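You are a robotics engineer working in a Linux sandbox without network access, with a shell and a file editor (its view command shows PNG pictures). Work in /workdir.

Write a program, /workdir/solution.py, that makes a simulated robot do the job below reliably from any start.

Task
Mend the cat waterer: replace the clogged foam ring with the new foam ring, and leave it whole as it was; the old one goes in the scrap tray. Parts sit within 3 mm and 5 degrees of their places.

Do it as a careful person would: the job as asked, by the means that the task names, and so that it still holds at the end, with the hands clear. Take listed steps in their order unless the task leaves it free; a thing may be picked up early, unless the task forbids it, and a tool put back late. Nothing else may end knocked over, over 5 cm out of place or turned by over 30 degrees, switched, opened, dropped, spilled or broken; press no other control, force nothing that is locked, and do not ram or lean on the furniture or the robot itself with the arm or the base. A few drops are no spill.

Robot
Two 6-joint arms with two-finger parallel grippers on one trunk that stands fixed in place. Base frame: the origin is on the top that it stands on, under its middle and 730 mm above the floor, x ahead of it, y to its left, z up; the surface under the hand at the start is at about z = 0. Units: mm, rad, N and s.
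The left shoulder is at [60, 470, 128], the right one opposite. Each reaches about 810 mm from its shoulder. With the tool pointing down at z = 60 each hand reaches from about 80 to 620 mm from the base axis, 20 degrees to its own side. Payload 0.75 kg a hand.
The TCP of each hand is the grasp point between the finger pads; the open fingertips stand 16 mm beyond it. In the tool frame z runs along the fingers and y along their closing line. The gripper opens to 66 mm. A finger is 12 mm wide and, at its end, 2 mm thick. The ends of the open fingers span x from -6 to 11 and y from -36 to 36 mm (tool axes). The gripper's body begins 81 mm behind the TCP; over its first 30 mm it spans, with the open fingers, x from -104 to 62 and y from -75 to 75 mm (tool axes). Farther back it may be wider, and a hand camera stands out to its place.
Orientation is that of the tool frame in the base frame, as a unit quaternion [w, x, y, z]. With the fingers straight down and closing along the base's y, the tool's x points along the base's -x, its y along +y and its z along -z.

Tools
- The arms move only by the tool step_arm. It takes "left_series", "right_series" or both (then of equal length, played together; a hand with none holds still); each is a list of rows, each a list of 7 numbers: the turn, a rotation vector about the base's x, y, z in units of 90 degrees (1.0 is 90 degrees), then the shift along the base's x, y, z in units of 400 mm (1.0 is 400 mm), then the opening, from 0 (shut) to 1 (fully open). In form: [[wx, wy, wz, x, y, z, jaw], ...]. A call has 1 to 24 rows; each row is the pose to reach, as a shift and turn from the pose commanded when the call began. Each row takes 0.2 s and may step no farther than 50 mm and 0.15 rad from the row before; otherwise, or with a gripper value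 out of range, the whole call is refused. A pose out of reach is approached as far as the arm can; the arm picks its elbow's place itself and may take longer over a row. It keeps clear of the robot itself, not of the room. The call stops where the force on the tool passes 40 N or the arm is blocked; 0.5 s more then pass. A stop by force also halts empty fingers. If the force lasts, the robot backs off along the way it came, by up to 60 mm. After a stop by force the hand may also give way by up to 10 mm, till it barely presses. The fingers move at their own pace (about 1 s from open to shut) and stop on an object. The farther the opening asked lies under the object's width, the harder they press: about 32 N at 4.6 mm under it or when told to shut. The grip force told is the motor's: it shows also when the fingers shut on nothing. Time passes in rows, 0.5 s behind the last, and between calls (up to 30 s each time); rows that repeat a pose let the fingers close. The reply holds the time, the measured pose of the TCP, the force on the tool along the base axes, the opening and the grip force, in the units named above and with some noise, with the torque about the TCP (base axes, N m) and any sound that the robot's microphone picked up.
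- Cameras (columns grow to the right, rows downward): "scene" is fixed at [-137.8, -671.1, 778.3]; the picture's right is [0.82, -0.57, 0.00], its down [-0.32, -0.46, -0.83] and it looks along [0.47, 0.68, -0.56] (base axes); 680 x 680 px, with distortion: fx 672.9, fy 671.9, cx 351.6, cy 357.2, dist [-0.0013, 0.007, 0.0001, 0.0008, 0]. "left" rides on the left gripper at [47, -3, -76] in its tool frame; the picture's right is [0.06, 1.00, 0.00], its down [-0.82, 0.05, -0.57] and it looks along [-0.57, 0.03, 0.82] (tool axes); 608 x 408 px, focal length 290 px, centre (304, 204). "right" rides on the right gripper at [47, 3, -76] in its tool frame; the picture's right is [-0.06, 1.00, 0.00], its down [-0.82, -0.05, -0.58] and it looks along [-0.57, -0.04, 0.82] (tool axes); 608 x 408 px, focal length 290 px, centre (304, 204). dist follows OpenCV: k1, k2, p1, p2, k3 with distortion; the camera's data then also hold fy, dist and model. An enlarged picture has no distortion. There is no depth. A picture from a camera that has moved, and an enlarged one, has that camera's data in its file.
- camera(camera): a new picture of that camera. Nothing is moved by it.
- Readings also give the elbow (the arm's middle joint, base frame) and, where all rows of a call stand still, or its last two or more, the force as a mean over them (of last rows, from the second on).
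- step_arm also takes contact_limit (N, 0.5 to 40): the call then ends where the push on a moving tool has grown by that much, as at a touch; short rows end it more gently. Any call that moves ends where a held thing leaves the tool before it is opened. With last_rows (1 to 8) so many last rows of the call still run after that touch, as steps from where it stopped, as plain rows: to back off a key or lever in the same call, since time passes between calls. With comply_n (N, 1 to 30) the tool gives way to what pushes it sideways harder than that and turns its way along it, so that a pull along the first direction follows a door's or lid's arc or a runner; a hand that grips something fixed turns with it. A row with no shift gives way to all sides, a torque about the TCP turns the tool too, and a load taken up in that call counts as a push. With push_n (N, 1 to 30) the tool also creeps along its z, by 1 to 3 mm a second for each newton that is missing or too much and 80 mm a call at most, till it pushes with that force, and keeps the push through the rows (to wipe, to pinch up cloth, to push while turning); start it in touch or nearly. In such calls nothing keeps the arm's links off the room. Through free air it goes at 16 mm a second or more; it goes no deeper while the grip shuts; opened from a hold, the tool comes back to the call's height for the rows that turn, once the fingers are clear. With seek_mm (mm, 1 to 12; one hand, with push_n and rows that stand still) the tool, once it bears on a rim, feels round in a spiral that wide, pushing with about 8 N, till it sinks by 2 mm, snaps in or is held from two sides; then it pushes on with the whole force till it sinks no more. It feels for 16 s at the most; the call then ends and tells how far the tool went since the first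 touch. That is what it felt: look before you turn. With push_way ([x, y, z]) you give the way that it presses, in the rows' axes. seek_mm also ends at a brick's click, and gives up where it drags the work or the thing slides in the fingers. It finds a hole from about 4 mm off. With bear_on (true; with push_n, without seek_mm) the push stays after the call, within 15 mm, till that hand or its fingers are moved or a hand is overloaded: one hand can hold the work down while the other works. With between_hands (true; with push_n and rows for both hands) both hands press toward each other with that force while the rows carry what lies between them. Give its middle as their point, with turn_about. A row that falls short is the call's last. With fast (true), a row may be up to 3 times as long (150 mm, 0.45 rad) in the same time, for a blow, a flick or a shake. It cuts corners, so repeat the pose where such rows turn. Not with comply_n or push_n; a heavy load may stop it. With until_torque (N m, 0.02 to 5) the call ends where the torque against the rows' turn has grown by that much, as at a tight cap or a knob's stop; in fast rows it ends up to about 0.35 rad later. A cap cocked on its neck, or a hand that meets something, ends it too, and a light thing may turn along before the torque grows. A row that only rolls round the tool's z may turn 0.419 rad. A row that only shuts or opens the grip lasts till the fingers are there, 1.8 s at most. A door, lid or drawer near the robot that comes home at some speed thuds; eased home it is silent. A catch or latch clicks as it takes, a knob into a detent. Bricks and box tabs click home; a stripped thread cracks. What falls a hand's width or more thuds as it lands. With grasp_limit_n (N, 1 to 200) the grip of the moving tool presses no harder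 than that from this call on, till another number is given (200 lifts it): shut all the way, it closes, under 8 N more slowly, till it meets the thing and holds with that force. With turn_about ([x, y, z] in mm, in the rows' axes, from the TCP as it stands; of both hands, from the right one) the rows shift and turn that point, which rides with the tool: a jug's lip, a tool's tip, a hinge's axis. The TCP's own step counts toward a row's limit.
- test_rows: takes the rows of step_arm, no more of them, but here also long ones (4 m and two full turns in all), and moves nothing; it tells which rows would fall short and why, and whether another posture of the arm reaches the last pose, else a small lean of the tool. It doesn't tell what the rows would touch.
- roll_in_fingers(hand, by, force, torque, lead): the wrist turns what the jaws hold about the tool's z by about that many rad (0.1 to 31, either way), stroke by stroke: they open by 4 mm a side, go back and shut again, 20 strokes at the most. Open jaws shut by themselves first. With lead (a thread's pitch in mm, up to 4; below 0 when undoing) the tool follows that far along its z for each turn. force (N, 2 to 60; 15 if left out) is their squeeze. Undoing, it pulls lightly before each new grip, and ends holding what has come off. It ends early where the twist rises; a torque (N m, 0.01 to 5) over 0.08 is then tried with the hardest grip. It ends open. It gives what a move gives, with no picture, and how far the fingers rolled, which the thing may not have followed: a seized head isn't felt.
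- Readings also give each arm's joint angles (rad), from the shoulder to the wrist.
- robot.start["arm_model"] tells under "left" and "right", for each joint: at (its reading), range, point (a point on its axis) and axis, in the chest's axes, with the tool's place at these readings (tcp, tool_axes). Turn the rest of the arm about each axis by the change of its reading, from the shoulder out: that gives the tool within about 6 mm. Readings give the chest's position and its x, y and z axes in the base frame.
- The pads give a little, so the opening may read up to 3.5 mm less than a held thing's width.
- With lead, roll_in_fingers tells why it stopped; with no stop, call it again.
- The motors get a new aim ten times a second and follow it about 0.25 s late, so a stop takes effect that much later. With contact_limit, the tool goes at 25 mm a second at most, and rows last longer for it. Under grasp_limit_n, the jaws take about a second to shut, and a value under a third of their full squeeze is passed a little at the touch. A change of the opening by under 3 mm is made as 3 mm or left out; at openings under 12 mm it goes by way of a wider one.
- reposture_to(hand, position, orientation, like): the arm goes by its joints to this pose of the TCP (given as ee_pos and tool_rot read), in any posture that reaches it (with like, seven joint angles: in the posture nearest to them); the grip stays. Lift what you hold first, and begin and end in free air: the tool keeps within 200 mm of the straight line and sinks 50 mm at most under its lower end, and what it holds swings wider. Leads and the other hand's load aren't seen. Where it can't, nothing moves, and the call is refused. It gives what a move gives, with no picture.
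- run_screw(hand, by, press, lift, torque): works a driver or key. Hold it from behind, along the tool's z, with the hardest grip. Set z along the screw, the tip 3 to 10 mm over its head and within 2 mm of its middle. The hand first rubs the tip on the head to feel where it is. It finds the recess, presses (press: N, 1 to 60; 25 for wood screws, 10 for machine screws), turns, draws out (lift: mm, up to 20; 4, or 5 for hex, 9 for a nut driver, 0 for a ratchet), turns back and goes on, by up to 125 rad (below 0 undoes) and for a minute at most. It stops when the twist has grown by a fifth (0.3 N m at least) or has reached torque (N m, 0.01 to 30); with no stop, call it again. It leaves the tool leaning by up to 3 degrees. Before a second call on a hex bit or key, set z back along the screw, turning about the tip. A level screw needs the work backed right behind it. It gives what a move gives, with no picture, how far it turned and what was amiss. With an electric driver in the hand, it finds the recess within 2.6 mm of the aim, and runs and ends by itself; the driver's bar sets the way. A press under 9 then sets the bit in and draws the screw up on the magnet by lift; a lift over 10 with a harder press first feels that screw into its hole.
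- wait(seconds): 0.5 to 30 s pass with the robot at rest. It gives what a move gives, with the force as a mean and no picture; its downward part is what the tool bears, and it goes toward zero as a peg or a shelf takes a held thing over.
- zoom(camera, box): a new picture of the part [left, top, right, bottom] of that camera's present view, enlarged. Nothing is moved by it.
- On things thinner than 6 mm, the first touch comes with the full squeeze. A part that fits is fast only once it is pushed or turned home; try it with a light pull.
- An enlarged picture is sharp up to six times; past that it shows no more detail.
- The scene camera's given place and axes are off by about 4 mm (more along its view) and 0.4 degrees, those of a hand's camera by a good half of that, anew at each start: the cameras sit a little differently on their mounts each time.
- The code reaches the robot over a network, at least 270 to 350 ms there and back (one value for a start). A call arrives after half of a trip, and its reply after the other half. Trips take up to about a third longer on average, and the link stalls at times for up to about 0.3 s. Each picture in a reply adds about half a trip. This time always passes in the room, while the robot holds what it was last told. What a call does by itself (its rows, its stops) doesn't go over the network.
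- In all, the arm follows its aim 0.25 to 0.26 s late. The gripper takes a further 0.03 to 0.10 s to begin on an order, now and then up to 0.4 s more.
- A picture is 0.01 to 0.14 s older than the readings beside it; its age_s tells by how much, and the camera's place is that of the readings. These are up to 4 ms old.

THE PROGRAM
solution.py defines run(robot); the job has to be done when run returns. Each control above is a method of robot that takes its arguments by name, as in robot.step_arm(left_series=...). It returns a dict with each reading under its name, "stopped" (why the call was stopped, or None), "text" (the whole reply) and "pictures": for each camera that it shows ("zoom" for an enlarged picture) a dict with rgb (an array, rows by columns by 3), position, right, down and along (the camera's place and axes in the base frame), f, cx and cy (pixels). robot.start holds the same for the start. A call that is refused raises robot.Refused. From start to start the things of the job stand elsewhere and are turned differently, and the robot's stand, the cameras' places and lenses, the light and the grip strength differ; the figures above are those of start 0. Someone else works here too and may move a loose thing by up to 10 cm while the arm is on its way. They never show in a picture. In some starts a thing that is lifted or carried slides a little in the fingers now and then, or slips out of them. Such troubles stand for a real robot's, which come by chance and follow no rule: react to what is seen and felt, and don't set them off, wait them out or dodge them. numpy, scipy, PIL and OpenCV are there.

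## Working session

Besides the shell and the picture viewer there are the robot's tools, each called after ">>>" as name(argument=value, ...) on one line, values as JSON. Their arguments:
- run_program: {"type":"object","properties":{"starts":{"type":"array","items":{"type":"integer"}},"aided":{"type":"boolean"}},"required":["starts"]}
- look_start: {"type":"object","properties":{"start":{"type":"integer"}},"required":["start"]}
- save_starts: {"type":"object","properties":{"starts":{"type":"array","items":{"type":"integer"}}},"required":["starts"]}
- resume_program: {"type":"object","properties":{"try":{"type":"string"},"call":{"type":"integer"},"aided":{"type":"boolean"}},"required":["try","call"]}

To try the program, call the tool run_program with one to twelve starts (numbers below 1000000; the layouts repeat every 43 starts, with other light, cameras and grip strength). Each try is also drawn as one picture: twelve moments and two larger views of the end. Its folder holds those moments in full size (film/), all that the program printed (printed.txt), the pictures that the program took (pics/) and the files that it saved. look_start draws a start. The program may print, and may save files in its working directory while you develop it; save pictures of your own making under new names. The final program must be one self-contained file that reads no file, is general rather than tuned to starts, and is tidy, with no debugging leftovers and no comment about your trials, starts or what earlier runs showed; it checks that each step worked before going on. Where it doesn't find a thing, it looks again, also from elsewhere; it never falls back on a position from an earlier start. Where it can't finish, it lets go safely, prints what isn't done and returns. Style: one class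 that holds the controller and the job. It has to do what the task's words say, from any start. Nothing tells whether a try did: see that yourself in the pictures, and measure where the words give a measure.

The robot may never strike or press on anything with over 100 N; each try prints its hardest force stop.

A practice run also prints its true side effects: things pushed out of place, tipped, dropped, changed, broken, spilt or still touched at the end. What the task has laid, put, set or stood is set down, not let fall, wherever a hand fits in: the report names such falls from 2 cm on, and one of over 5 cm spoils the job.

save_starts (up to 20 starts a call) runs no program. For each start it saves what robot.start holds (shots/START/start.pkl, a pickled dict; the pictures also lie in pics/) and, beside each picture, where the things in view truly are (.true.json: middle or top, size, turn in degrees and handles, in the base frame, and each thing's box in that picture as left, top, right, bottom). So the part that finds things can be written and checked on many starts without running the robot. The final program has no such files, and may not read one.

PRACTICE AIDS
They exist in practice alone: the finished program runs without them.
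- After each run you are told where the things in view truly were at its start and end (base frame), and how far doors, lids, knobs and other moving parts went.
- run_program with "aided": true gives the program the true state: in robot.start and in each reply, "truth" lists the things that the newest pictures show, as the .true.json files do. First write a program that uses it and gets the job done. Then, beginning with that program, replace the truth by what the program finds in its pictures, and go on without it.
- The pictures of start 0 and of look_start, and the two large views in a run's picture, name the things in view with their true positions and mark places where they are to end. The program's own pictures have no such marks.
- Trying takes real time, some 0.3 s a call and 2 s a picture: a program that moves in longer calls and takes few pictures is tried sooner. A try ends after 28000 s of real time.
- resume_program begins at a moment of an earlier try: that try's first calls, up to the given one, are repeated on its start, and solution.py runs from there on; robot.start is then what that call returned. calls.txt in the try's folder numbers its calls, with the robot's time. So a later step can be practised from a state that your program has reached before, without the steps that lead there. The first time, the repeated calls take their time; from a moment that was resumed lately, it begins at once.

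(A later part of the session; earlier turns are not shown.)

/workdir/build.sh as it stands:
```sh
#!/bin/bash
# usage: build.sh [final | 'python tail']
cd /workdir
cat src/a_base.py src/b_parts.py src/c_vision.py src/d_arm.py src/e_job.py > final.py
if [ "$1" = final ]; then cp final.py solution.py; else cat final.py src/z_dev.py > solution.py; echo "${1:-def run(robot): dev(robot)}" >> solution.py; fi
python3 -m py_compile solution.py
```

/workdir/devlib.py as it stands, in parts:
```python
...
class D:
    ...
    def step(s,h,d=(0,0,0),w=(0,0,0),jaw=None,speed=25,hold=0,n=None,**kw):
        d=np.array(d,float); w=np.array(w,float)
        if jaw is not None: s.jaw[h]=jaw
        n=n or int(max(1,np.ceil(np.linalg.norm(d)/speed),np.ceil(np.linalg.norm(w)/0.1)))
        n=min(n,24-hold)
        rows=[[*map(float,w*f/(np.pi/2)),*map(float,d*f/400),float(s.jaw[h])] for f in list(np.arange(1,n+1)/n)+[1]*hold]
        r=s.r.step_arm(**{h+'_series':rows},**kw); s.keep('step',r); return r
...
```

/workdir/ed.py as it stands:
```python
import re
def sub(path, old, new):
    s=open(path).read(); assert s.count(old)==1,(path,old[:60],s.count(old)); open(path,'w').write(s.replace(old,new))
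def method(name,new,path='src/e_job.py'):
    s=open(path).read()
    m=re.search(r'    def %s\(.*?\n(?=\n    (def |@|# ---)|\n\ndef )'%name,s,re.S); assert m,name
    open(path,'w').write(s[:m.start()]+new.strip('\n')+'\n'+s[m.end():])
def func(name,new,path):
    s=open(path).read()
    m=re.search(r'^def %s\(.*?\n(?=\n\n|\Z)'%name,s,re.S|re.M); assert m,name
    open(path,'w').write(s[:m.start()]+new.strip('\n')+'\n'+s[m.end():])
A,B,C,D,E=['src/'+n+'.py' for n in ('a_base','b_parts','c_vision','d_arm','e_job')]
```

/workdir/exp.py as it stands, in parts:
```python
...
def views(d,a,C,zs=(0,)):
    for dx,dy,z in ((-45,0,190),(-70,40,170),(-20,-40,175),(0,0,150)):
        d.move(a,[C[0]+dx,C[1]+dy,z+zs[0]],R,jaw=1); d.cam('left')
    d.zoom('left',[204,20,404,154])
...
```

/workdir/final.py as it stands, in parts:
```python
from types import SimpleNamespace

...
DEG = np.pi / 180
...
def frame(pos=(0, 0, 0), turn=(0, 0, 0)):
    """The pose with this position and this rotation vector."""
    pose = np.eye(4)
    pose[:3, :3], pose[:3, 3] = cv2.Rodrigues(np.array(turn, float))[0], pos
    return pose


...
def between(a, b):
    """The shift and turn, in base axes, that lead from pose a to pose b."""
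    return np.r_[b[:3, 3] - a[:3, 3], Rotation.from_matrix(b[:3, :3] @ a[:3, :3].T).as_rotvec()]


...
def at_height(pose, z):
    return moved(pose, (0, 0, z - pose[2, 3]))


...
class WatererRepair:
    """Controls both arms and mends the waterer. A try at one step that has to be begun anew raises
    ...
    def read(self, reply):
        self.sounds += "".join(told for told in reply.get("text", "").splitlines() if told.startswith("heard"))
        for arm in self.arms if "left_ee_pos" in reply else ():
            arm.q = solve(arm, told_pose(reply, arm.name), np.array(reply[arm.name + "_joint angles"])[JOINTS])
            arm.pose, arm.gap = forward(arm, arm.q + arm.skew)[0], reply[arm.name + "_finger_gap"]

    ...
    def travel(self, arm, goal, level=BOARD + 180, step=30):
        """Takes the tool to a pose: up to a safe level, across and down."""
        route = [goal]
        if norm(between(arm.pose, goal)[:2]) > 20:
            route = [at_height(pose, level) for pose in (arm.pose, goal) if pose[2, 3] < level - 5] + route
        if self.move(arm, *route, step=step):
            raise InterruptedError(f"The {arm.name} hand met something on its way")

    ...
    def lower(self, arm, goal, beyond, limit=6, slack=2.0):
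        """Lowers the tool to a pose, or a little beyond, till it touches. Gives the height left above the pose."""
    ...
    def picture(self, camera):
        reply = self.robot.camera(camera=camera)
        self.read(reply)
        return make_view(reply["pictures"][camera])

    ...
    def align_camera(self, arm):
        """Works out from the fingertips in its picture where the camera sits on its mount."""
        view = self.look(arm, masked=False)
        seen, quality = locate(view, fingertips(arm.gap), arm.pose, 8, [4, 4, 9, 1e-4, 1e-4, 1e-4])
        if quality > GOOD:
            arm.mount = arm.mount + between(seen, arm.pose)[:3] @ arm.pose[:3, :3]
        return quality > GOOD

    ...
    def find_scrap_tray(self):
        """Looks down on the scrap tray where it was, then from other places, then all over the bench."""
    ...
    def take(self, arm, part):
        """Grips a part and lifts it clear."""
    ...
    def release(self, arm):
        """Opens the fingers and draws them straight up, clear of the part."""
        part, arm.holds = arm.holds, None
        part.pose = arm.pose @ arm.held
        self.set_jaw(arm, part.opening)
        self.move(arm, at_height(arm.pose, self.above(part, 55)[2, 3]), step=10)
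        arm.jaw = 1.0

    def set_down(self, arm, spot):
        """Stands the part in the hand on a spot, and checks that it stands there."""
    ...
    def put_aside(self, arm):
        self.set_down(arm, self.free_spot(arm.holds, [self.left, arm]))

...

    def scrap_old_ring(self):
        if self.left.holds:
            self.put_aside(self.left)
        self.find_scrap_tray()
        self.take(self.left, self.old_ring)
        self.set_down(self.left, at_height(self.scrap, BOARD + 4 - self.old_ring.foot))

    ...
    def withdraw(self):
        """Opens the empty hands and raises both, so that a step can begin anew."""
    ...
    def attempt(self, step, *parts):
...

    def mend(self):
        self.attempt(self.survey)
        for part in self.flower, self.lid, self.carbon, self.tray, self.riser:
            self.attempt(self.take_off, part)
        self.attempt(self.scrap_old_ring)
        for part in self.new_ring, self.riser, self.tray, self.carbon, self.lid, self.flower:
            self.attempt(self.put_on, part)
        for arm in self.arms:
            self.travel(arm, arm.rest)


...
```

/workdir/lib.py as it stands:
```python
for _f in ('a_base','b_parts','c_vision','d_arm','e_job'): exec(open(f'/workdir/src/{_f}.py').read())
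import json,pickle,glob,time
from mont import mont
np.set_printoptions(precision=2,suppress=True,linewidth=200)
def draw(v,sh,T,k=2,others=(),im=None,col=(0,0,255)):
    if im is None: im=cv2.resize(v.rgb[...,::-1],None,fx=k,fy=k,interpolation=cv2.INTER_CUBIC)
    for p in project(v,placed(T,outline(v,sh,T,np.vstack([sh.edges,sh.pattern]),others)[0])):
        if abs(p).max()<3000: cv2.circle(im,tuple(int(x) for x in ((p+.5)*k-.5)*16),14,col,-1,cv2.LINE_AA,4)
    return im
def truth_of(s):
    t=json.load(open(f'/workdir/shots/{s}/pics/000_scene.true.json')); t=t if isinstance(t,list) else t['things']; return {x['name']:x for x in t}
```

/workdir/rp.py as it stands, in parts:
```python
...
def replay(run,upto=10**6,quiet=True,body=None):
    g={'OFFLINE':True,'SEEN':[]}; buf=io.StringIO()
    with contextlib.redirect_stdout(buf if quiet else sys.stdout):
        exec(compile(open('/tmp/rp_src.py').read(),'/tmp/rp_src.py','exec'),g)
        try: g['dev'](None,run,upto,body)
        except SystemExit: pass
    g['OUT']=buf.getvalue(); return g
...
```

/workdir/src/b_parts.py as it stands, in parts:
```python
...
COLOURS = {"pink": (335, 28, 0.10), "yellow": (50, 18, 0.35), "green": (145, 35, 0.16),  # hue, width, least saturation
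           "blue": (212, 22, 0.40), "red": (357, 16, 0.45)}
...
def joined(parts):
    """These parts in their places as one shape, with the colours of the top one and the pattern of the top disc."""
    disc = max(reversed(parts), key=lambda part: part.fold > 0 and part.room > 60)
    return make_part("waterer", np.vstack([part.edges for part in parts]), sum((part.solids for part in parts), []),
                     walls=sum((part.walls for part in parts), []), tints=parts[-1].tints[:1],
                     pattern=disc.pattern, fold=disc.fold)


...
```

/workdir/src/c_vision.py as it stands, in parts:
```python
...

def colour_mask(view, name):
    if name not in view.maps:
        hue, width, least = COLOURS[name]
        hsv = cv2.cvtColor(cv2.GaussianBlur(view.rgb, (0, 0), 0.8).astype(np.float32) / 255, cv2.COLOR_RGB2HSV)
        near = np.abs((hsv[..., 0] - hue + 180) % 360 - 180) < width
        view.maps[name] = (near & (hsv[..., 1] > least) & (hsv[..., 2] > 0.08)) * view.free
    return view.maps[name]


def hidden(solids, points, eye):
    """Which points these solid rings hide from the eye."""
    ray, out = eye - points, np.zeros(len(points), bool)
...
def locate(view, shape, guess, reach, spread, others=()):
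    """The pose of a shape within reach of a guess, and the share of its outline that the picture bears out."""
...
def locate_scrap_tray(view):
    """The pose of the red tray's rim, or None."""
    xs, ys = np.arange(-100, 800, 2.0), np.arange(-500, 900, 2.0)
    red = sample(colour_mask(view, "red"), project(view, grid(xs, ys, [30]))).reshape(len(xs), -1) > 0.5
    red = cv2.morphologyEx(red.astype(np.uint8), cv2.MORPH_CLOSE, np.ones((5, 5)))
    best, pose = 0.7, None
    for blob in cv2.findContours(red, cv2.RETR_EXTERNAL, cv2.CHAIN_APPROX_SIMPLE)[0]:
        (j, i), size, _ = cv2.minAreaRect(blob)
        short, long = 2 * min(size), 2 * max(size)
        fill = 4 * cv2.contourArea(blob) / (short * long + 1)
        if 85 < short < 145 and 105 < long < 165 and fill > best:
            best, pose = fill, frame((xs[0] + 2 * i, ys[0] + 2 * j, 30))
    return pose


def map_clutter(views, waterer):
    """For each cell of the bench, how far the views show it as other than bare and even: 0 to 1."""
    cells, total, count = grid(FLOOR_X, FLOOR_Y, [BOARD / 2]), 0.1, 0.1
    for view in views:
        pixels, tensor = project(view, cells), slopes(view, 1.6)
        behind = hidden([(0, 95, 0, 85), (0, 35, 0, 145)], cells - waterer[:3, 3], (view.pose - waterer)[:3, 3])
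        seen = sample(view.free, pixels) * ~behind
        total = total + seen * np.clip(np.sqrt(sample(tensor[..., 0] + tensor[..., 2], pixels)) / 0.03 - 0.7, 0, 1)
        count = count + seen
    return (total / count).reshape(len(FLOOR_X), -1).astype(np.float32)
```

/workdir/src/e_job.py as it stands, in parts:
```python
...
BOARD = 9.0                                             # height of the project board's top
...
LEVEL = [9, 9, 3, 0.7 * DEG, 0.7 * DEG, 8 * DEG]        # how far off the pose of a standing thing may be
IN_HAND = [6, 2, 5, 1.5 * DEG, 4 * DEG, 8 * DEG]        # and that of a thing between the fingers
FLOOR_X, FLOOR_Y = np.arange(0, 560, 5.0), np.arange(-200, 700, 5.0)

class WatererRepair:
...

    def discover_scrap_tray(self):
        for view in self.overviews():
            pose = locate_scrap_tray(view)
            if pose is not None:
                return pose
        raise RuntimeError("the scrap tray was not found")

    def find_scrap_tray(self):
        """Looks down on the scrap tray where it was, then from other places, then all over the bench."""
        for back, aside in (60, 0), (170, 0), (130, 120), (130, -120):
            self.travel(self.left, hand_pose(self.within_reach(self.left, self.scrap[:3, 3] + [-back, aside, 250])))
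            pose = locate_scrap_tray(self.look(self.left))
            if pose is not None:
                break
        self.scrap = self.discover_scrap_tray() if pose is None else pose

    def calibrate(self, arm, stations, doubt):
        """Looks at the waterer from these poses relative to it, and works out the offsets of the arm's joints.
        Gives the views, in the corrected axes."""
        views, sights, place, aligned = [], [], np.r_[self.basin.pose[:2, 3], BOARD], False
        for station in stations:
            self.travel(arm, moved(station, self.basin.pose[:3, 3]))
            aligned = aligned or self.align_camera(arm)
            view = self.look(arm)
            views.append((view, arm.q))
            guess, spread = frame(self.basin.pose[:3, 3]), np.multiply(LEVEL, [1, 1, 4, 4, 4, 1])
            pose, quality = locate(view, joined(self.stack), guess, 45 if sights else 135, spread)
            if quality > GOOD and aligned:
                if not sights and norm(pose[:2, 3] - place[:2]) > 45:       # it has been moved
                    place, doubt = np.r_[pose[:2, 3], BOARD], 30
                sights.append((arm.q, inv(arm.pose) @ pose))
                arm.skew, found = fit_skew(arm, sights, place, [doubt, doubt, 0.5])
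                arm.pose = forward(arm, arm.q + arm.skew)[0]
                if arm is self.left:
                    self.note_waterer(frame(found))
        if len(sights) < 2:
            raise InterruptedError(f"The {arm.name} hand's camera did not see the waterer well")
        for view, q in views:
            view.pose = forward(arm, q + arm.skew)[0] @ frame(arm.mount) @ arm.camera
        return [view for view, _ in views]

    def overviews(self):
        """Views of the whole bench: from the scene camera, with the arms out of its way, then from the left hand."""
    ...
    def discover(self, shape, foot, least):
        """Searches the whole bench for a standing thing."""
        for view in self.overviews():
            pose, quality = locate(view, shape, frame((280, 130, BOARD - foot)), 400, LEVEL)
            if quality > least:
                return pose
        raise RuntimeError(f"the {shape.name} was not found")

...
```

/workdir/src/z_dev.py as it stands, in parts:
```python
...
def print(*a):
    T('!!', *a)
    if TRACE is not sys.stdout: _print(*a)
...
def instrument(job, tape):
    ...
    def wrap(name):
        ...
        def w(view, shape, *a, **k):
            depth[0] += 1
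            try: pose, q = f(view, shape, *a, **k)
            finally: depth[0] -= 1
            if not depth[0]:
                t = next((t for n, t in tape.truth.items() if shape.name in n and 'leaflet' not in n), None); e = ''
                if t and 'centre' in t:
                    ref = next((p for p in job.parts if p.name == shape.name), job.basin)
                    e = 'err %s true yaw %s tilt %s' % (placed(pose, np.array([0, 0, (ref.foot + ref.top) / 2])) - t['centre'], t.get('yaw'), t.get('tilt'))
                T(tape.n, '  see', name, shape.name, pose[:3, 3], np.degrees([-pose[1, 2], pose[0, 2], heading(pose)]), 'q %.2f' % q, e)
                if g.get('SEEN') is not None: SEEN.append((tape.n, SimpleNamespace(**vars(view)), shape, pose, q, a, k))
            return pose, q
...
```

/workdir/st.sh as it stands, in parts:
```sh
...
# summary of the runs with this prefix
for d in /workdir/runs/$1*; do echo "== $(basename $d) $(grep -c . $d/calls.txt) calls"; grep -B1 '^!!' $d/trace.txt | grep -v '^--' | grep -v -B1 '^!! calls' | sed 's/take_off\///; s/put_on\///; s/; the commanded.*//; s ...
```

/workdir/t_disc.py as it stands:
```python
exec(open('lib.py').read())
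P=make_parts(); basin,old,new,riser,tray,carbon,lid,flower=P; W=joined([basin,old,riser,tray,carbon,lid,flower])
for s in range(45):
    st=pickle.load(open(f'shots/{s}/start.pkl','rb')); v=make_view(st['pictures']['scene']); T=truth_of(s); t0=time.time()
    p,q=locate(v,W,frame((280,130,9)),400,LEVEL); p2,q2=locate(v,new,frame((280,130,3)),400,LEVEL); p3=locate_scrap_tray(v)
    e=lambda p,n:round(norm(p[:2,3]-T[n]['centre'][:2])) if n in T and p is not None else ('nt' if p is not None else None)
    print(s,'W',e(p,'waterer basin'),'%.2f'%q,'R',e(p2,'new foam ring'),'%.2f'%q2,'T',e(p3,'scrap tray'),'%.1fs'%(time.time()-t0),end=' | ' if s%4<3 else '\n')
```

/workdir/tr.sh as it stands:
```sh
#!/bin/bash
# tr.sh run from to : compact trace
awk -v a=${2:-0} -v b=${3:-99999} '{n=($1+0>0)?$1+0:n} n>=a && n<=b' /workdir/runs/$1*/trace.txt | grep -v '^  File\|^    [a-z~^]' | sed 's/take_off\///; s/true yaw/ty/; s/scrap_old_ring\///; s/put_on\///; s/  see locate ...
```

View /workdir/m.png

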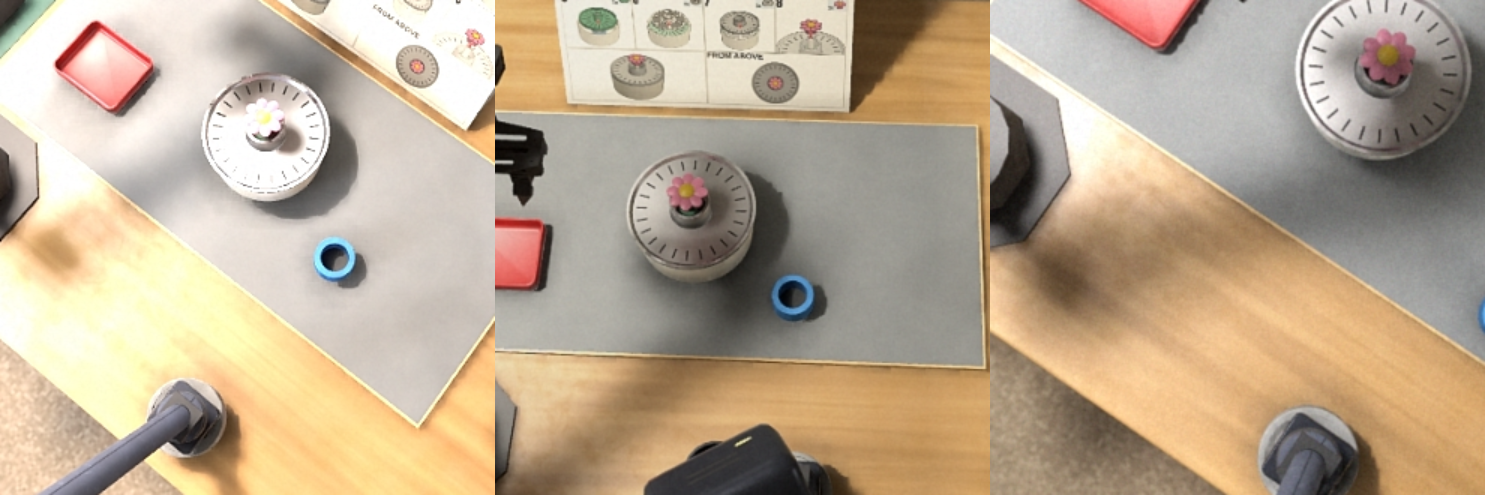

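```bash
cd /workdir && python3 - <<'EOF'
from ed import *
func('colour_mask','''
def colour_mask(view, name):
    """The pixels of this colour. Pale colours also count where the picture is overexposed."""
    if name not in view.maps:
        hue, width, least = COLOURS[name]
        hsv = cv2.cvtColor(cv2.GaussianBlur(view.rgb, (0, 0), 0.8).astype(np.float32) / 255, cv2.COLOR_RGB2HSV)
        near = np.abs((hsv[..., 0] - hue + 180) % 360 - 180) < width
        washed_out = (hsv[..., 2] > 0.92) & (least < 0.38)
        view.maps[name] = (near & (hsv[..., 1] > least) & (hsv[..., 2] > 0.08) | washed_out) * view.free
    return view.maps[name]
''',C)
sub(C,"best, pose = 0.7, None","best, pose = 0.8, None")
sub(C,"cv2.contourArea(blob) /","cv2.contourArea(cv2.convexHull(blob)) /")
sub(E,'''        self.scrap = self.discover_scrap_tray()
        views''','''        views''')
sub(E,'''        for view in views:
            pose = locate_scrap_tray(view)
            self.scrap = self.scrap if pose is None else pose
''','''        self.scrap = self.discover_scrap_tray(views)
''')
method('discover_scrap_tray','''
    def discover_scrap_tray(self, views=()):
        for view in itertools.chain(views, self.overviews()):
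            pose = locate_scrap_tray(view)
            if pose is not None:
                return pose
        raise RuntimeError("the scrap tray was not found")
''')
sub(E,"self.discover_scrap_tray(views)","self.discover_scrap_tray(views[1:])")
sub(E,'''            pose, quality = locate(view, shape, frame((280, 130, BOARD - foot)), 400, LEVEL)
''','''            spread = LEVEL if view.f > 400 else ROUGHLY
            pose, quality = locate(view, shape, frame((280, 130, BOARD - foot)), 400, spread)
''')
sub(E,'''            guess, spread = frame(self.basin.pose[:3, 3]), np.multiply(LEVEL, [1, 1, 4, 4, 4, 1])
            pose, quality = locate(view, joined(self.stack), guess, 45 if sights else 135, spread)
''','''            pose, quality = locate(view, joined(self.stack), frame(self.basin.pose[:3, 3]), 45 if sights else 135, ROUGHLY)
''')
sub(E,'''IN_HAND = [6, 2, 5, 1.5 * DEG, 4 * DEG, 8 * DEG]        # and that of a thing between the fingers
''','''ROUGHLY = [9, 9, 12, 2.8 * DEG, 2.8 * DEG, 8 * DEG]     # the same, seen from an arm that isn't calibrated
IN_HAND = [6, 2, 5, 1.5 * DEG, 4 * DEG, 8 * DEG]        # and that of a thing between the fingers
''')
sub(A,"from types import","import itertools\nfrom types import")
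EOF
./build.sh; python3 t_disc.py
```

```text
0 W 2 0.53 R 6 0.80 T 11 1.9s | 1 W 0 0.55 R 2 0.74 T 5 1.6s | 2 W 17 0.65 R 16 0.75 T 18 1.5s | 3 W 10 0.48 R 8 0.75 T 11 2.0s
4 W 7 0.52 R 7 0.69 T 6 1.7s | 5 W 10 0.53 R 10 0.71 T 10 1.7s | 6 W 11 0.65 R 9 0.77 T 15 1.8s | 7 W 16 0.53 R 16 0.74 T 16 1.3s
8 W 7 0.56 R 7 0.75 T 10 1.5s | 9 W 5 0.54 R 6 0.71 T 6 1.7s | 10 W 4 0.62 R 3 0.75 T 8 1.7s | 11 W 1 0.58 R 2 0.71 T 4 1.6s
12 W 20 0.58 R 18 0.66 T 26 1.8s | 13 W 8 0.56 R 6 0.72 T 11 1.9s | 14 W 5 0.57 R 3 0.74 T 9 1.6s | 15 W 9 0.54 R 10 0.76 T 8 1.6s
16 W 16 0.53 R 17 0.71 T 17 1.6s | 17 W 6 0.58 R 3 0.80 T 11 2.4s | 18 W 8 0.52 R 5 0.70 T 24 1.6s | 19 W 4 0.54 R 1 0.77 T 6 1.7s
20 W 1 0.45 R 2 0.81 T 4 1.8s | 21 W 5 0.59 R 4 0.72 T 8 1.8s | 22 W 10 0.53 R 10 0.71 T 9 1.7s | 23 W 10 0.55 R 10 0.73 T 6 1.2s
24 W 8 0.57 R 9 0.72 T 5 1.3s | 25 W 1 0.50 R 2 0.76 T 7 1.7s | 26 W 4 0.59 R 4 0.80 T 3 1.8s | 27 W 14 0.56 R 14 0.74 T 16 1.7s
28 W 11 0.55 R 11 0.73 T 13 1.6s | 29 W 3 0.51 R 4 0.70 T 5 1.6s | 30 W 21 0.54 R 16 0.50 T 29 1.4s | 31 W 2 0.54 R 2 0.73 T 8 1.6s
32 W 2 0.55 R 3 0.75 T 2 1.6s | 33 W 6 0.63 R 7 0.78 T 14 2.1s | 34 W 11 0.61 R 11 0.72 T 18 1.6s | 35 W 9 0.57 R 7 0.74 T 16 1.8s
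36 W 7 0.60 R 4 0.77 T 13 2.2s | 37 W 4 0.53 R 4 0.82 T None 1.6s | 38 W 3 0.63 R 6 0.82 T 4 1.7s | 39 W 14 0.50 R 13 0.74 T 19 1.9s
40 W 8 0.62 R 9 0.66 T 5 1.9s | 41 W 1 0.60 R 4 0.70 T 4 1.8s | 42 W 3 0.54 R 3 0.73 T 6 1.4s | 43 W 6 0.56 R 7 0.76 T 10 1.4s
44 W 4 0.54 R 2 0.72 T 12 1.3s | 
```

```bash
cd /workdir && python3 - <<'EOF'
from ed import *
method('scrap_old_ring','''
    def is_scrapped(self):
        return self.old_ring not in self.stack and norm(between(self.old_ring.pose, self.scrap)[:2]) < 30

    def scrap_old_ring(self):
        if self.left.holds:
            self.put_aside(self.left)
        self.find_scrap_tray()
        self.take(self.left, self.old_ring)
        self.set_down(self.left, at_height(self.scrap, BOARD + 4 - self.old_ring.foot))
        self.find_scrap_tray()
        if not self.is_scrapped():
            raise InterruptedError("The clogged foam ring is not in the scrap tray")
''')
s=open(E).read()
i=s.index('    def mend(self):')
s=s[:i]+'''    def go_to_rest(self):
        for arm in self.arms:
            if arm.holds:
                self.put_aside(arm)
            self.travel(arm, arm.rest)

    def give_up(self):
        """Lets go of what the hands hold, on a free spot or else right below them, and raises them."""
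        for arm in self.arms:
            with contextlib.suppress(RuntimeError, InterruptedError, self.robot.Refused):
                self.withdraw()
                if arm.holds:
                    self.put_aside(arm)
            with contextlib.suppress(InterruptedError, self.robot.Refused):
                if arm.holds:
                    self.lower(arm, at_height(arm.pose, BOARD), 0)
                    self.release(arm)
        with contextlib.suppress(RuntimeError):
            self.attempt(self.go_to_rest)

    def mend(self):
        above_ring = self.stack[2:]
        steps = [("find the things", self.survey)]
        steps += [(f"take off the {part.name}", self.take_off, part) for part in reversed(above_ring)]
        steps += [("put the clogged foam ring in the scrap tray", self.scrap_old_ring)]
        steps += [(f"put on the {part.name}", self.put_on, part) for part in [self.new_ring] + above_ring]
        steps += [("take the hands clear", self.go_to_rest)]
        try:
            while steps:
                self.attempt(*steps[0][1:])
                steps.pop(0)
            print("The waterer is mended.")
        except RuntimeError as reason:
            print(f"Stopped, since {reason}. Not done:", "; ".join(step[0] for step in steps) + ".")
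            self.give_up()


def run(robot):
    WatererRepair(robot).mend()
'''
open(E,'w').write(s)
sub(A,"import itertools\n","import contextlib\nimport itertools\n")
EOF
./build.sh; cat > sim0.py <<'EOF'
"""kinematic dry run with no pictures' meaning: catches python errors only"""
import pyflakes.api,sys
pyflakes.api.checkPath('final.py')
EOF
python3 sim0.py 2>&1 | tail -5; awk 'length>120' final.py; python3 - <<'EOF'
import os; os.chdir('/workdir')
from rp import *
g=replay('024_start7',body=lambda j:(j.picture('scene'),j.travel(j.left,j.left.pose),j.align_camera(j.left),print(j.left.mount)))
print(g['OUT'][-900:])
EOF
```

```text
Traceback (most recent call last):
  File "/workdir/sim0.py", line 2, in <module>
    import pyflakes.api,sys
ModuleNotFoundError: No module named 'pyflakes'
            pose, quality = locate(view, joined(self.stack), frame(self.basin.pose[:3, 3]), 45 if sights else 135, ROUGHLY)
2 L travel/move [270.2 182.7 255.1] F [-1.5, 1.6, -1.6] gap 66.0 0.0 
3   see locate fingertips [269.7 181.8 253. ] [ -0.6  -0.5 -94.6] q 0.75 
[-0.5 -0.3 -2.3]
left skew [0. 0. 0. 0. 0. 0.] mount [-0.5 -0.3 -2.3] play [ 4.  19.   9.5  5.5  5.5  5. ]
right skew [0. 0. 0. 0. 0. 0.] mount [0. 0. 0.] play [ 4.  19.   9.5  5.5  5.5  5. ]
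!! calls 3 time 3.6
```

```bash
cd /workdir && cat > chk.py <<'EOF'
"""undefined globals / unknown methods / unused things in final.py"""
import dis,builtins,re,types
src=open('/workdir/final.py').read(); g={}; code=compile(src,'f','exec'); exec(code,g)
def walk(c):
    for i in dis.get_instructions(c):
        if i.opname in('LOAD_GLOBAL',) and i.argval not in g and not hasattr(builtins,i.argval): print('undefined',i.argval,c.co_name)
    for k in c.co_consts:
        if isinstance(k,types.CodeType): walk(k)
walk(code)
W=g['WatererRepair']
for m in set(re.findall(r'self\.(\w+)\(',src)):
    if not hasattr(W,m): print('no method',m)
for n in re.findall(r'def (\w+)',src)+re.findall(r'^([A-Z_]+) =',src,re.M):
    if len(re.findall(r'\b%s\b'%n,src))<2 and n not in('run','__init__'): print('unused',n)
for i,l in enumerate(src.split('\n')):
    if len(l)>120: print('long',i+1,l.strip()[:50])
EOF
python3 - <<'EOF'
from ed import *
sub(E,'''            pose, quality = locate(view, joined(self.stack), frame(self.basin.pose[:3, 3]), 45 if sights else 135, ROUGHLY)
''','''            guess = frame(self.basin.pose[:3, 3])
            pose, quality = locate(view, joined(self.stack), guess, 45 if sights else 135, ROUGHLY)
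''')
EOF
echo "python3 chk.py" >> build.sh; ./build.sh
```

```text
(no output)
```

>>> run_program(starts=[0,1,6,39], aided=true)

```text
start 0: the program ran to its end; ended at 604 s after 319 calls; force stops 0; side effects: none; picture: runs/025_start0/film.png
truly, at the start (base frame, mm): new foam ring middle [234.0, -57.0, 25.0], turned 121.0 degrees; filter tray middle [360.0, 150.0, 77.0], turned -90.0 degrees; carbon filter middle [360.0, 150.0, 77.0], turned -90.0 degrees; steel top middle [360.0, 150.0, 91.0], turned -90.0 degrees; riser tube middle [360.0, 150.0, 90.0], turned -90.0 degrees; flower spout middle [360.0, 150.0, 131.0], turned -90.0 degrees; scrap top [310.0, 420.0, 13.0], turned -90.0 degrees; red shorts middle [304.0, -429.0, 34.0], its own corners (two of the hem, then the upper outer ends) [[258.0, -419.0, 1.0], [267.0, -548.0, 1.0], [371.0, -547.0, 5.0], [397.0, -399.0, 2.0]], the middle of its top edge [324.0, -505.0, 1.0], 18% lying open; scrap tray middle [310.0, 420.0, 22.0], turned -90.0 degrees; waterer basin middle [360.0, 150.0, 44.0], turned -90.0 degrees; grey project board middle [360.0, 150.0, 5.0], turned -90.0 degrees; address label middle [240.0, 660.0, 77.0], turned -90.0 degrees
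truly, at the end (base frame, mm): filter tray middle [361.0, 152.0, 77.0], turned -92.0 degrees; carbon filter middle [359.0, 151.0, 77.0], turned -91.0 degrees; steel top middle [359.0, 150.0, 91.0], turned -91.0 degrees; riser tube middle [360.0, 151.0, 90.0], turned -89.0 degrees; flower spout middle [360.0, 151.0, 131.0], turned -90.0 degrees; clogged foam ring middle [308.0, 421.0, 29.0], turned -90.0 degrees; scrap top [310.0, 420.0, 13.0], turned -90.0 degrees; red shorts middle [304.0, -429.0, 34.0], its own corners (two of the hem, then the upper outer ends) [[258.0, -419.0, 1.0], [267.0, -548.0, 1.0], [371.0, -547.0, 5.0], [397.0, -399.0, 2.0]], the middle of its top edge [324.0, -505.0, 1.0], 18% lying open; scrap tray middle [310.0, 420.0, 22.0], turned -90.0 degrees; waterer basin middle [360.0, 151.0, 44.0], turned -90.0 degrees; grey project board middle [360.0, 150.0, 5.0], turned -90.0 degrees; address label middle [240.0, 660.0, 77.0], turned -90.0 degrees
The riser tube caught 12 mm above its place.
The waterer is mended.
calls 319 time 603.5

start 1: the program ran to its end; ended at 522 s after 283 calls; force stops 0; side effects: none; picture: runs/025_start1/film.png
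truly, at the start (base frame, mm): new foam ring middle [261.0, -11.0, 25.0], turned -179.0 degrees; filter tray middle [360.0, 200.0, 77.0], turned -90.0 degrees; carbon filter middle [360.0, 200.0, 77.0], turned -90.0 degrees; steel top middle [360.0, 200.0, 91.0], turned -90.0 degrees; riser tube middle [360.0, 200.0, 90.0], turned -90.0 degrees; flower spout middle [360.0, 200.0, 131.0], turned -90.0 degrees; scrap top [310.0, 470.0, 13.0], turned -90.0 degrees; red shorts middle [304.0, -379.0, 34.0], its own corners (two of the hem, then the upper outer ends) [[258.0, -369.0, 1.0], [267.0, -498.0, 1.0], [371.0, -497.0, 5.0], [397.0, -349.0, 2.0]], the middle of its top edge [324.0, -455.0, 1.0], 18% lying open; scrap tray middle [310.0, 470.0, 22.0], turned -90.0 degrees; waterer basin middle [360.0, 200.0, 44.0], turned -90.0 degrees; grey project board middle [360.0, 200.0, 5.0], turned -90.0 degrees; address label middle [240.0, 710.0, 77.0], turned -90.0 degrees
truly, at the end (base frame, mm): filter tray middle [360.0, 200.0, 77.0], turned -90.0 degrees; carbon filter middle [360.0, 202.0, 77.0], turned -89.0 degrees; steel top middle [358.0, 202.0, 91.0], turned -90.0 degrees; flower spout middle [360.0, 200.0, 131.0], turned -90.0 degrees; clogged foam ring middle [306.0, 470.0, 29.0], turned -91.0 degrees; scrap top [310.0, 470.0, 13.0], turned -90.0 degrees; red shorts middle [304.0, -379.0, 34.0], its own corners (two of the hem, then the upper outer ends) [[258.0, -369.0, 1.0], [267.0, -498.0, 1.0], [371.0, -497.0, 5.0], [397.0, -349.0, 2.0]], the middle of its top edge [324.0, -455.0, 1.0], 18% lying open; scrap tray middle [310.0, 470.0, 22.0], turned -90.0 degrees; waterer basin middle [360.0, 200.0, 44.0], turned -90.0 degrees; grey project board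 middle [360.0, 200.0, 5.0], turned -90.0 degrees; address label middle [240.0, 710.0, 77.0], turned -90.0 degrees
The riser tube is no longer where it was.
The waterer is mended.
calls 283 time 522.1

start 6: the program ran to its end; ended at 641 s after 358 calls; force stops 0; side effects: none; picture: runs/025_start6/film.png
truly, at the start (base frame, mm): new foam ring middle [287.0, -36.0, 25.0], turned 100.0 degrees; filter tray middle [360.0, 200.0, 77.0], turned -90.0 degrees; carbon filter middle [360.0, 200.0, 77.0], turned -90.0 degrees; steel top middle [360.0, 200.0, 91.0], turned -90.0 degrees; riser tube middle [360.0, 200.0, 90.0], turned -90.0 degrees; flower spout middle [360.0, 200.0, 131.0], turned -90.0 degrees; scrap top [310.0, 470.0, 13.0], turned -90.0 degrees; red shorts middle [304.0, -379.0, 34.0], its own corners (two of the hem, then the upper outer ends) [[258.0, -369.0, 1.0], [267.0, -498.0, 1.0], [371.0, -497.0, 5.0], [397.0, -349.0, 2.0]], the middle of its top edge [324.0, -455.0, 1.0], 18% lying open; waterer basin middle [360.0, 200.0, 44.0], turned -90.0 degrees; scrap tray middle [310.0, 470.0, 22.0], turned -90.0 degrees; grey project board middle [360.0, 200.0, 5.0], turned -90.0 degrees
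truly, at the end (base frame, mm): filter tray middle [360.0, 201.0, 77.0], turned -91.0 degrees; carbon filter middle [360.0, 202.0, 77.0], turned -89.0 degrees; steel top middle [359.0, 202.0, 91.0], turned -90.0 degrees; riser tube middle [360.0, 201.0, 90.0], turned -99.0 degrees; flower spout middle [360.0, 201.0, 131.0], turned -90.0 degrees; clogged foam ring middle [307.0, 471.0, 29.0], turned -90.0 degrees; scrap top [310.0, 470.0, 13.0], turned -90.0 degrees; red shorts middle [304.0, -379.0, 34.0], its own corners (two of the hem, then the upper outer ends) [[258.0, -369.0, 1.0], [267.0, -498.0, 1.0], [371.0, -497.0, 5.0], [397.0, -349.0, 2.0]], the middle of its top edge [324.0, -455.0, 1.0], 18% lying open; waterer basin middle [360.0, 201.0, 44.0], turned -90.0 degrees; scrap tray middle [310.0, 470.0, 22.0], turned -90.0 degrees; grey project board middle [360.0, 200.0, 5.0], turned -90.0 degrees
The new foam ring was not seen in the hand.
The carbon filter is not in its place.
The waterer is mended.
calls 358 time 640.9

start 39: the program ran to its end; ended at 570 s after 304 calls; force stops 0; side effects: none; picture: runs/025_start39/film.png
truly, at the start (base frame, mm): new foam ring middle [286.0, -26.0, 25.0], turned 176.0 degrees; filter tray middle [360.0, 150.0, 77.0], turned -90.0 degrees; carbon filter middle [360.0, 150.0, 77.0], turned -90.0 degrees; steel top middle [360.0, 150.0, 91.0], turned -90.0 degrees; riser tube middle [360.0, 150.0, 90.0], turned -90.0 degrees; flower spout middle [360.0, 150.0, 131.0], turned -90.0 degrees; scrap top [310.0, 420.0, 13.0], turned -90.0 degrees; scrap tray middle [310.0, 420.0, 22.0], turned -90.0 degrees; red shorts middle [304.0, -429.0, 34.0], its own corners (two of the hem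, then the upper outer ends) [[258.0, -419.0, 1.0], [267.0, -548.0, 1.0], [371.0, -547.0, 5.0], [397.0, -399.0, 2.0]], the middle of its top edge [324.0, -505.0, 1.0], 18% lying open; waterer basin middle [360.0, 150.0, 44.0], turned -90.0 degrees; grey project board middle [360.0, 150.0, 5.0], turned -90.0 degrees; address label middle [240.0, 660.0, 77.0], turned -90.0 degrees; label feeder middle [266.0, 660.0, 40.0], turned -90.0 degrees; cat waterer leaflet middle [657.0, 150.0, 133.0], turned -90.0 degrees
truly, at the end (base frame, mm): filter tray middle [360.0, 150.0, 77.0], turned -90.0 degrees; carbon filter middle [359.0, 152.0, 77.0], turned -90.0 degrees; steel top middle [359.0, 152.0, 91.0], turned -90.0 degrees; flower spout middle [360.0, 150.0, 131.0], turned -91.0 degrees; clogged foam ring middle [307.0, 420.0, 29.0], turned -91.0 degrees; scrap top [310.0, 420.0, 13.0], turned -90.0 degrees; scrap tray middle [310.0, 420.0, 22.0], turned -90.0 degrees; red shorts middle [304.0, -429.0, 34.0], its own corners (two of the hem, then the upper outer ends) [[258.0, -419.0, 1.0], [267.0, -548.0, 1.0], [371.0, -547.0, 5.0], [397.0, -399.0, 2.0]], the middle of its top edge [324.0, -505.0, 1.0], 18% lying open; waterer basin middle [360.0, 150.0, 44.0], turned -90.0 degrees; grey project board middle [360.0, 150.0, 5.0], turned -90.0 degrees; address label middle [240.0, 660.0, 77.0], turned -90.0 degrees; label feeder middle [266.0, 660.0, 40.0], turned -90.0 degrees; cat waterer leaflet middle [657.0, 150.0, 133.0], turned -90.0 degrees
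The filter tray is no longer where it was.
The waterer is mended.
calls 304 time 569.3
```

```bash
cd /workdir; for s in 0 1 6 39; do echo "== $s"; grep -B5 -A0 '^!!' runs/025_start$s/trace.txt | grep -v '^--' | sed 's/take_off\///; s/put_on\///; s/; the commanded.*//; s/  see locate/ see/; s/  see refine/ ref/; s/true yaw/ty/; s/  */ /g; s/\[ /[/g' | cut -c1-170 | head -n -10; done
```

```text
== 0
199 L put_in/settle/move [361.9 156.1 135.8] F [0.2, -0.9, 1.3] gap 14.4 31.8 
200 L put_in/settle/move [359.3 155.1 135.4] F [-2.9, 3.9, -2.0] gap 14.4 32.1 
201 L put_in/settle/move [360.2 154. 135.7] F [0.1, 0.0, -2.1] gap 14.4 32.0 
202 L put_in/lower/move [360.8 153. 128.3] F [-1.3, 1.1, -0.4] gap 14.4 32.3 row 5 (left hand): touch
203 L put_in/lower/move [360.6 153.8 128.3] F [-1.5, 1.7, -1.2] gap 14.4 31.8 row 2 (left hand): touch
== 1
166 see new foam ring [363.7 196.6 7.6] [-0.1 0.2 0. ] q 0.80 err [3.8 -3.4 -1.4] ty -178.0 tilt 0
167 L take/find/travel/move [406.9 522.3 169.9] F [0.3, -0.3, 1.0] gap 65.8 0.1 
168 see riser tube [441.2 518.6 -30.1] [0.5 0.1 -1.8] q 0.72 err [4.4 -4.2 -0.6] ty -92.0 tilt 0
169 L take/move [443.5 516.1 122.2] F [-2.6, -0.3, -1.2] gap 65.8 0.0 
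170 see riser tube [453.7 520.8 -29.7] [0.6 0.2 -1.7] q 0.13 err [-36. 26. -0.2] ty -92.0 tilt 0
== 6
169 L take/lower/move [270.5 8.9 38.9] F [-0.2, 0.4, 2.2] gap 65.5 0.0 
170 L take/set_jaw [270.4 8.7 37.4] F [0.24, -0.44, 1.17] gap 54.6 0.1 
171 L take/move [269.6 11.8 134.4] F [-0.1, 0.1, -2.3] gap 54.6 0.1 
172 L put_in/travel/move [372.7 192.8 107.7] F [0.4, -1.1, 1.6] gap 54.6 0.1 
173 see new foam ring [369. 193.1 74.6] [-0.5 -0.1 -0.1] q 0.00 err [97. 180.3 71.6] ty 107.0 tilt 0
!! The new foam ring was not seen in the hand.
269 L put_in/press/move [361.7 194. 148.9] F [0.0, 0.1, -1.5] gap 30.9 0.0 
270 L put_in/sits/find/travel/move [314.5 193.9 183.3] F [-1.0, 0.1, 0.9] gap 66.0 0.0 
271 see waterer [356.8 196.8 10.3] [-0.2 -0.1 28.8] q 0.48 err [-3.3 -3.1 1.3] ty -90.0 tilt 0
271 ref waterer [359.5 195.7 8.3] [-0. 0.1 28.8] q 0.67 err [-0.4 -4.2 -0.7] ty -90.0 tilt 0
271 see carbon filter [356.5 197. 10.5] [-0. 0. 28.9] q 0.74 err [-2.5 -5. 1.5] ty -89.0 tilt 0
== 39
204 see riser tube [362.5 151.3 7.6] [-0.1 0.1 0. ] q 0.63 err [2.7 1.4 -1.9] ty -89.0 tilt 0
205 L take/find/travel/move [60. 158.6 129.5] F [0.7, -0.5, 2.1] gap 65.5 0.1 
206 see filter tray [101.2 158.9 -46. ] [0. 0.1 -8.1] q 0.50 err [0.3 -1.2 -1. ] ty -89.0 tilt 4
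207 L take/move [104.1 159.9 80.9] F [0.5, -0.7, 0.5] gap 65.5 0.0 
208 see filter tray [102. 159.2 -46.9] [0. -0.2 -9.5] q 0.36 err [0.8 -0.9 -1.9] ty -89.0 tilt 4
```

```bash
cd /workdir && ./tr.sh 025_start0 186 216; echo; ./tr.sh 025_start1 205 262 | grep -v "take/"
```

```text
186 L put_in/release [359.2 156.6 96. ] F [-0.7, -0.3, -2.0] gap 65.9 0.0 
187 L put_in/sits/find/travel [320.5 157.5 132.7] F [0.9, 0.5, 1.8] gap 65.9 0.1 
188 see waterer [357.6 154. 7.8] [-0.1 0. 0. ] q 0.55 err [-2.3 3.1 -1.2] ty -90.0 tilt 0
188 ref waterer [357.7 153.9 7.9] [-0.2 0. 0.1] q 0.59 err [-2.3 3. -1.1] ty -90.0 tilt 0
188 see new foam ring [357.3 154.8 7.5] [-0. 0.4 -0. ] q 0.80 err [-2.5 2.8 -1.5] ty 129.0 tilt 0
189 L take/find/travel [397.2 469.5 168.5] F [1.0, -0.6, 1.2] gap 65.9 0.1 
190 see riser tube [439.4 473.8 -31. ] [0.4 -0.1 0.8] q 0.66 err [-5.7 3.3 -1.5] ty -92.0 tilt 0
191 L take [441.8 471.5 121.9] F [-3.5, 0.5, -0.4] gap 65.9 0.0 
192 see riser tube [439.6 473. -30.5] [0.2 -0.2 0.4] q 0.59 err [-5.7 2.7 -1.1] ty -92.0 tilt 0
193 L take/settle [441.3 472. 113.1] F [0.0, -0.8, 0.8] gap 35.9 0.2 
194 L take/lower [441.2 473.3 77.8] F [0.5, -1.2, 1.6] gap 35.9 0.1 
195 L take/set_jaw [441.3 473.4 77.4] F [0.74, -0.42, 1.56] gap 14.4 32.1 
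196 L take [446.1 471.3 178.8] F [-0.1, -0.2, -2.5] gap 14.4 32.1 
197 L put_in/travel [360.4 155.1 140.7] F [1.2, -1.0, 2.4] gap 14.4 31.5 
198 see riser tube [359.5 154.9 31. ] [-0. -0.7 0.4] q 0.71 err [-2.4 3. -1.6] ty -92.0 tilt 1
199 L put_in/settle [361.9 156.1 135.8] F [0.2, -0.9, 1.3] gap 14.4 31.8 
200 L put_in/settle [359.3 155.1 135.4] F [-2.9, 3.9, -2.0] gap 14.4 32.1 
201 L put_in/settle [360.2 154. 135.7] F [0.1, 0.0, -2.1] gap 14.4 32.0 
202 L put_in/lower [360.8 153. 128.3] F [-1.3, 1.1, -0.4] gap 14.4 32.3 row 5: touch
203 L put_in/lower [360.6 153.8 128.3] F [-1.5, 1.7, -1.2] gap 14.4 31.8 row 2: touch
!! The riser tube caught 12 mm above its place.
204 L withdraw [361.8 151. 177.8] F [0.0, -0.5, -2.1] gap 14.4 31.7 
205 R withdraw/set_jaw [307.6 -173.2 247.9] F [-0.26, 0.17, -0.49] gap 65.9 0.1 
206 R withdraw [307.8 -173. 246.7] F [-0.9, -0.4, -0.1] gap 65.9 0.2 
207 L put_aside/set_down/travel [291.9 -1.4 100.9] F [0.0, -2.1, 0.7] gap 14.4 31.9 
208 see riser tube [285.6 2.3 -8.1] [2. 2.4 -3.7] q 0.73 err [-1. 2.5 0.2] ty -93.0 tilt 3
209 L put_aside/set_down [294.2 1.1 88.5] F [2.3, -5.9, 0.9] gap 14.4 32.2 
210 L put_aside/set_down/lower [293. 1. 78.7] F [0.1, -0.7, 1.5] gap 14.4 31.8 row 7: touch
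211 L put_aside/set_down/release/set_jaw [292.1 3.2 78.5] F [-0.91, 2.65, -0.83] gap 35.5 0.0 
212 L put_aside/set_down/release [292.3 2.3 137.7] F [1.4, -0.5, -2.7] gap 35.5 0.0 
213 see riser tube [291.1 1.4 -29.9] [0. 0.1 0.3] q 0.61 err [-0.8 2.4 -0.4] ty -89.0 tilt 0
214 L find/travel [314.2 156. 135.2] F [-0.3, -1.3, 1.5] gap 65.5 0.0 
215 see waterer [357.5 154.3 7.8] [-0. 0. 0.] q 0.56 err [-2.5 3.3 -1.2] ty -90.0 tilt 0
215 ref waterer [357.5 154.1 8. ] [-0. 0.1 0.1] q 0.59 err [-2.4 3.2 -1. ] ty -90.0 tilt 0
215 see new foam ring [357.4 154.9 7.5] [-0. 0.3 0. ] q 0.82 err [-2.5 2.9 -1.5] ty 129.0 tilt 0
216 L take/find/travel [252.7 -1.4 181.1] F [1.2, -2.2, 2.0] gap 65.5 0.1 

205 see filter tray [101.2 233.4 -49.7] [-0.4 0.2 8.1] q 0.79 err [4.4 -2.1 0.3] ty -91.0 tilt 0
209 L take [106.2 226.5 185.5] F [0.0, -1.4, -2.8] gap 30.4 33.1 
210 L put_in/travel [372.7 201.8 160.4] F [-2.8, 1.9, -3.1] gap 30.4 32.6 
211 see filter tray [369.4 200.7 79.9] [-0.3 0.8 7.7] q 0.80 err [3.3 -4. -1.2] ty -92.0 tilt 1
212 L put_in/settle [369.9 196.5 170.2] F [-0.1, -0.7, -2.6] gap 30.4 33.1 
213 L put_in/settle [364.1 199.8 162.2] F [3.2, -2.3, 0.3] gap 30.4 32.6 
214 L put_in/settle [368.6 196.5 168.2] F [-0.8, -1.2, -1.8] gap 30.4 32.9 
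215 L put_in/settle [368. 198.1 166.6] F [2.4, -2.2, 0.1] gap 30.4 32.7 
216 L put_in/lower [366.1 197.4 88.3] F [0.8, 0.1, -1.4] gap 30.4 33.0 row 24: touch
217 L put_in/release/set_jaw [363.7 199.4 89.2] F [-1.68, 1.45, -1.2] gap 52.4 0.0 
218 L put_in/release [362.6 200. 147.5] F [0.3, -0.3, -1.7] gap 52.4 0.0 
219 L put_in/sits/find/travel [321.8 194.9 176.1] F [1.6, -0.9, 1.4] gap 66.0 0.1 
220 see waterer [362.6 197.1 9.1] [0.3 0.3 9.5] q 0.51 err [2.8 -3.1 0. ] ty -90.0 tilt 0
220 ref waterer [364.4 196.4 8.3] [0.1 -0.1 9.4] q 0.56 err [4.3 -3.6 -0.7] ty -90.0 tilt 0
220 see filter tray [362.9 196.9 8.8] [-0. -0. 9.4] q 0.75 err [2.8 -4.1 -0.2] ty -90.0 tilt 0
222 see carbon filter [245.7 327.7 -43.9] [0.1 -0.1 29.8] q 0.64 err [3.7 -2.5 1.1] ty -89.0 tilt 0
223 L take [247.8 329.9 79.7] F [-0.1, 0.8, 1.1] gap 66.0 0.2 
224 see carbon filter [245.9 327.2 -44.9] [0.2 -0. 30.1] q 0.64 err [3.9 -3.1 0.1] ty -89.0 tilt 0
230 L take [252. 325.1 176.1] F [0.0, 0.2, -2.4] gap 40.5 32.5 
231 L put_in/travel [362.7 196.5 167.1] F [-2.7, 2.1, -1.4] gap 40.5 33.1 
232 see carbon filter [359.7 195.1 81.3] [0.6 0.2 29.5] q 0.61 err [3. -3.5 -0.7] ty -90.0 tilt 1
233 L put_in/settle [366.6 198.6 168. ] F [0.2, 0.2, -0.9] gap 40.5 32.8 
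234 L put_in/lower [367.2 198.5 93.9] F [-1.0, 0.5, 0.6] gap 40.5 33.4 row 23: touch
235 L put_in/release/set_jaw [366.2 199.3 94.4] F [-1.6, 1.37, -0.53] gap 62.4 0.1 
236 L put_in/release [367.8 198.8 145. ] F [-0.5, -0.7, -2.6] gap 62.4 0.0 
237 L put_in/sits/find/travel [324.9 195.5 183.4] F [0.2, -0.9, 1.9] gap 66.0 0.1 
238 see waterer [363.7 197.2 9.6] [-0.1 0.2 -30.2] q 0.43 err [3.8 -2.8 0.6] ty -90.0 tilt 0
238 ref waterer [364.3 196.3 8. ] [0. -0.1 -30.2] q 0.56 err [4.3 -3.7 -1. ] ty -90.0 tilt 0
238 see carbon filter [363.9 197.5 10.2] [0. -0. -30.2] q 0.66 err [2.8 -3.5 1.2] ty -89.0 tilt 0
240 see steel top [459.8 366.2 -55.3] [0.4 0.1 -0.1] q 0.81 err [4. -4.3 -0.3] ty -89.0 tilt 0
241 L take [460.2 364.3 84.2] F [-2.6, 0.8, -0.1] gap 66.0 0.1 
242 see steel top [460.1 365.8 -55.6] [0.4 0.1 -0.1] q 0.79 err [4.3 -4.8 -0.6] ty -89.0 tilt 0
247 L take [463.9 366.1 173.7] F [-1.1, 0.1, -2.5] gap 53.4 32.9 
248 L put_in/travel [361.4 197.8 176. ] F [-1.8, 3.2, -2.4] gap 53.4 32.7 
249 see steel top [359.9 197.7 81.5] [0.3 -0.7 -0.2] q 0.78 err [3.9 -3.7 -0.5] ty -90.0 tilt 1
250 L put_in/settle [367.2 195.8 167.2] F [-2.7, 3.0, -2.0] gap 53.4 32.6 
251 L put_in/settle [367. 196.9 167.3] F [2.8, -2.2, -0.9] gap 53.4 33.1 
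252 L put_in/lower [364.1 197.7 102.6] F [-0.5, 0.8, -1.0] gap 53.4 32.8 row 21: touch
253 L put_in/release/set_jaw [363.2 198.4 102.6] F [-1.45, 1.3, -0.87] gap 66.0 0.1 
254 L put_in/release [364.7 197.8 162.6] F [-0.5, 0.0, -2.3] gap 66.0 0.0 
255 L put_in/sits/find/travel [321.4 197.7 196.2] F [3.2, -2.2, 1.4] gap 66.0 0.1 
256 see waterer [361.8 198.1 9. ] [0.1 0. -0.6] q 0.69 err [1.8 -1.9 0. ] ty -90.0 tilt 0
256 ref waterer [363.6 196.6 9.1] [0.1 0.1 -0.6] q 0.61 err [3.6 -3.5 0.1] ty -90.0 tilt 0
256 see steel top [361.8 198.1 9. ] [0.1 0. -0.6] q 0.82 err [2.9 -3. 0. ] ty -90.0 tilt 0
258 see flower spout [125. 91.6 -105.4] [0.1 -0.1 -0.5] q 0.74 err [1.8 -2.7 2.6] ty -90.0 tilt 0
259 L take [130.1 94.1 70.2] F [-0.1, 0.4, 0.4] gap 66.0 0.0 
260 see flower spout [125.7 91.3 -106.4] [0.1 -0. -0.8] q 0.67 err [2.7 -3. 1.6] ty -90.0 tilt 0
```

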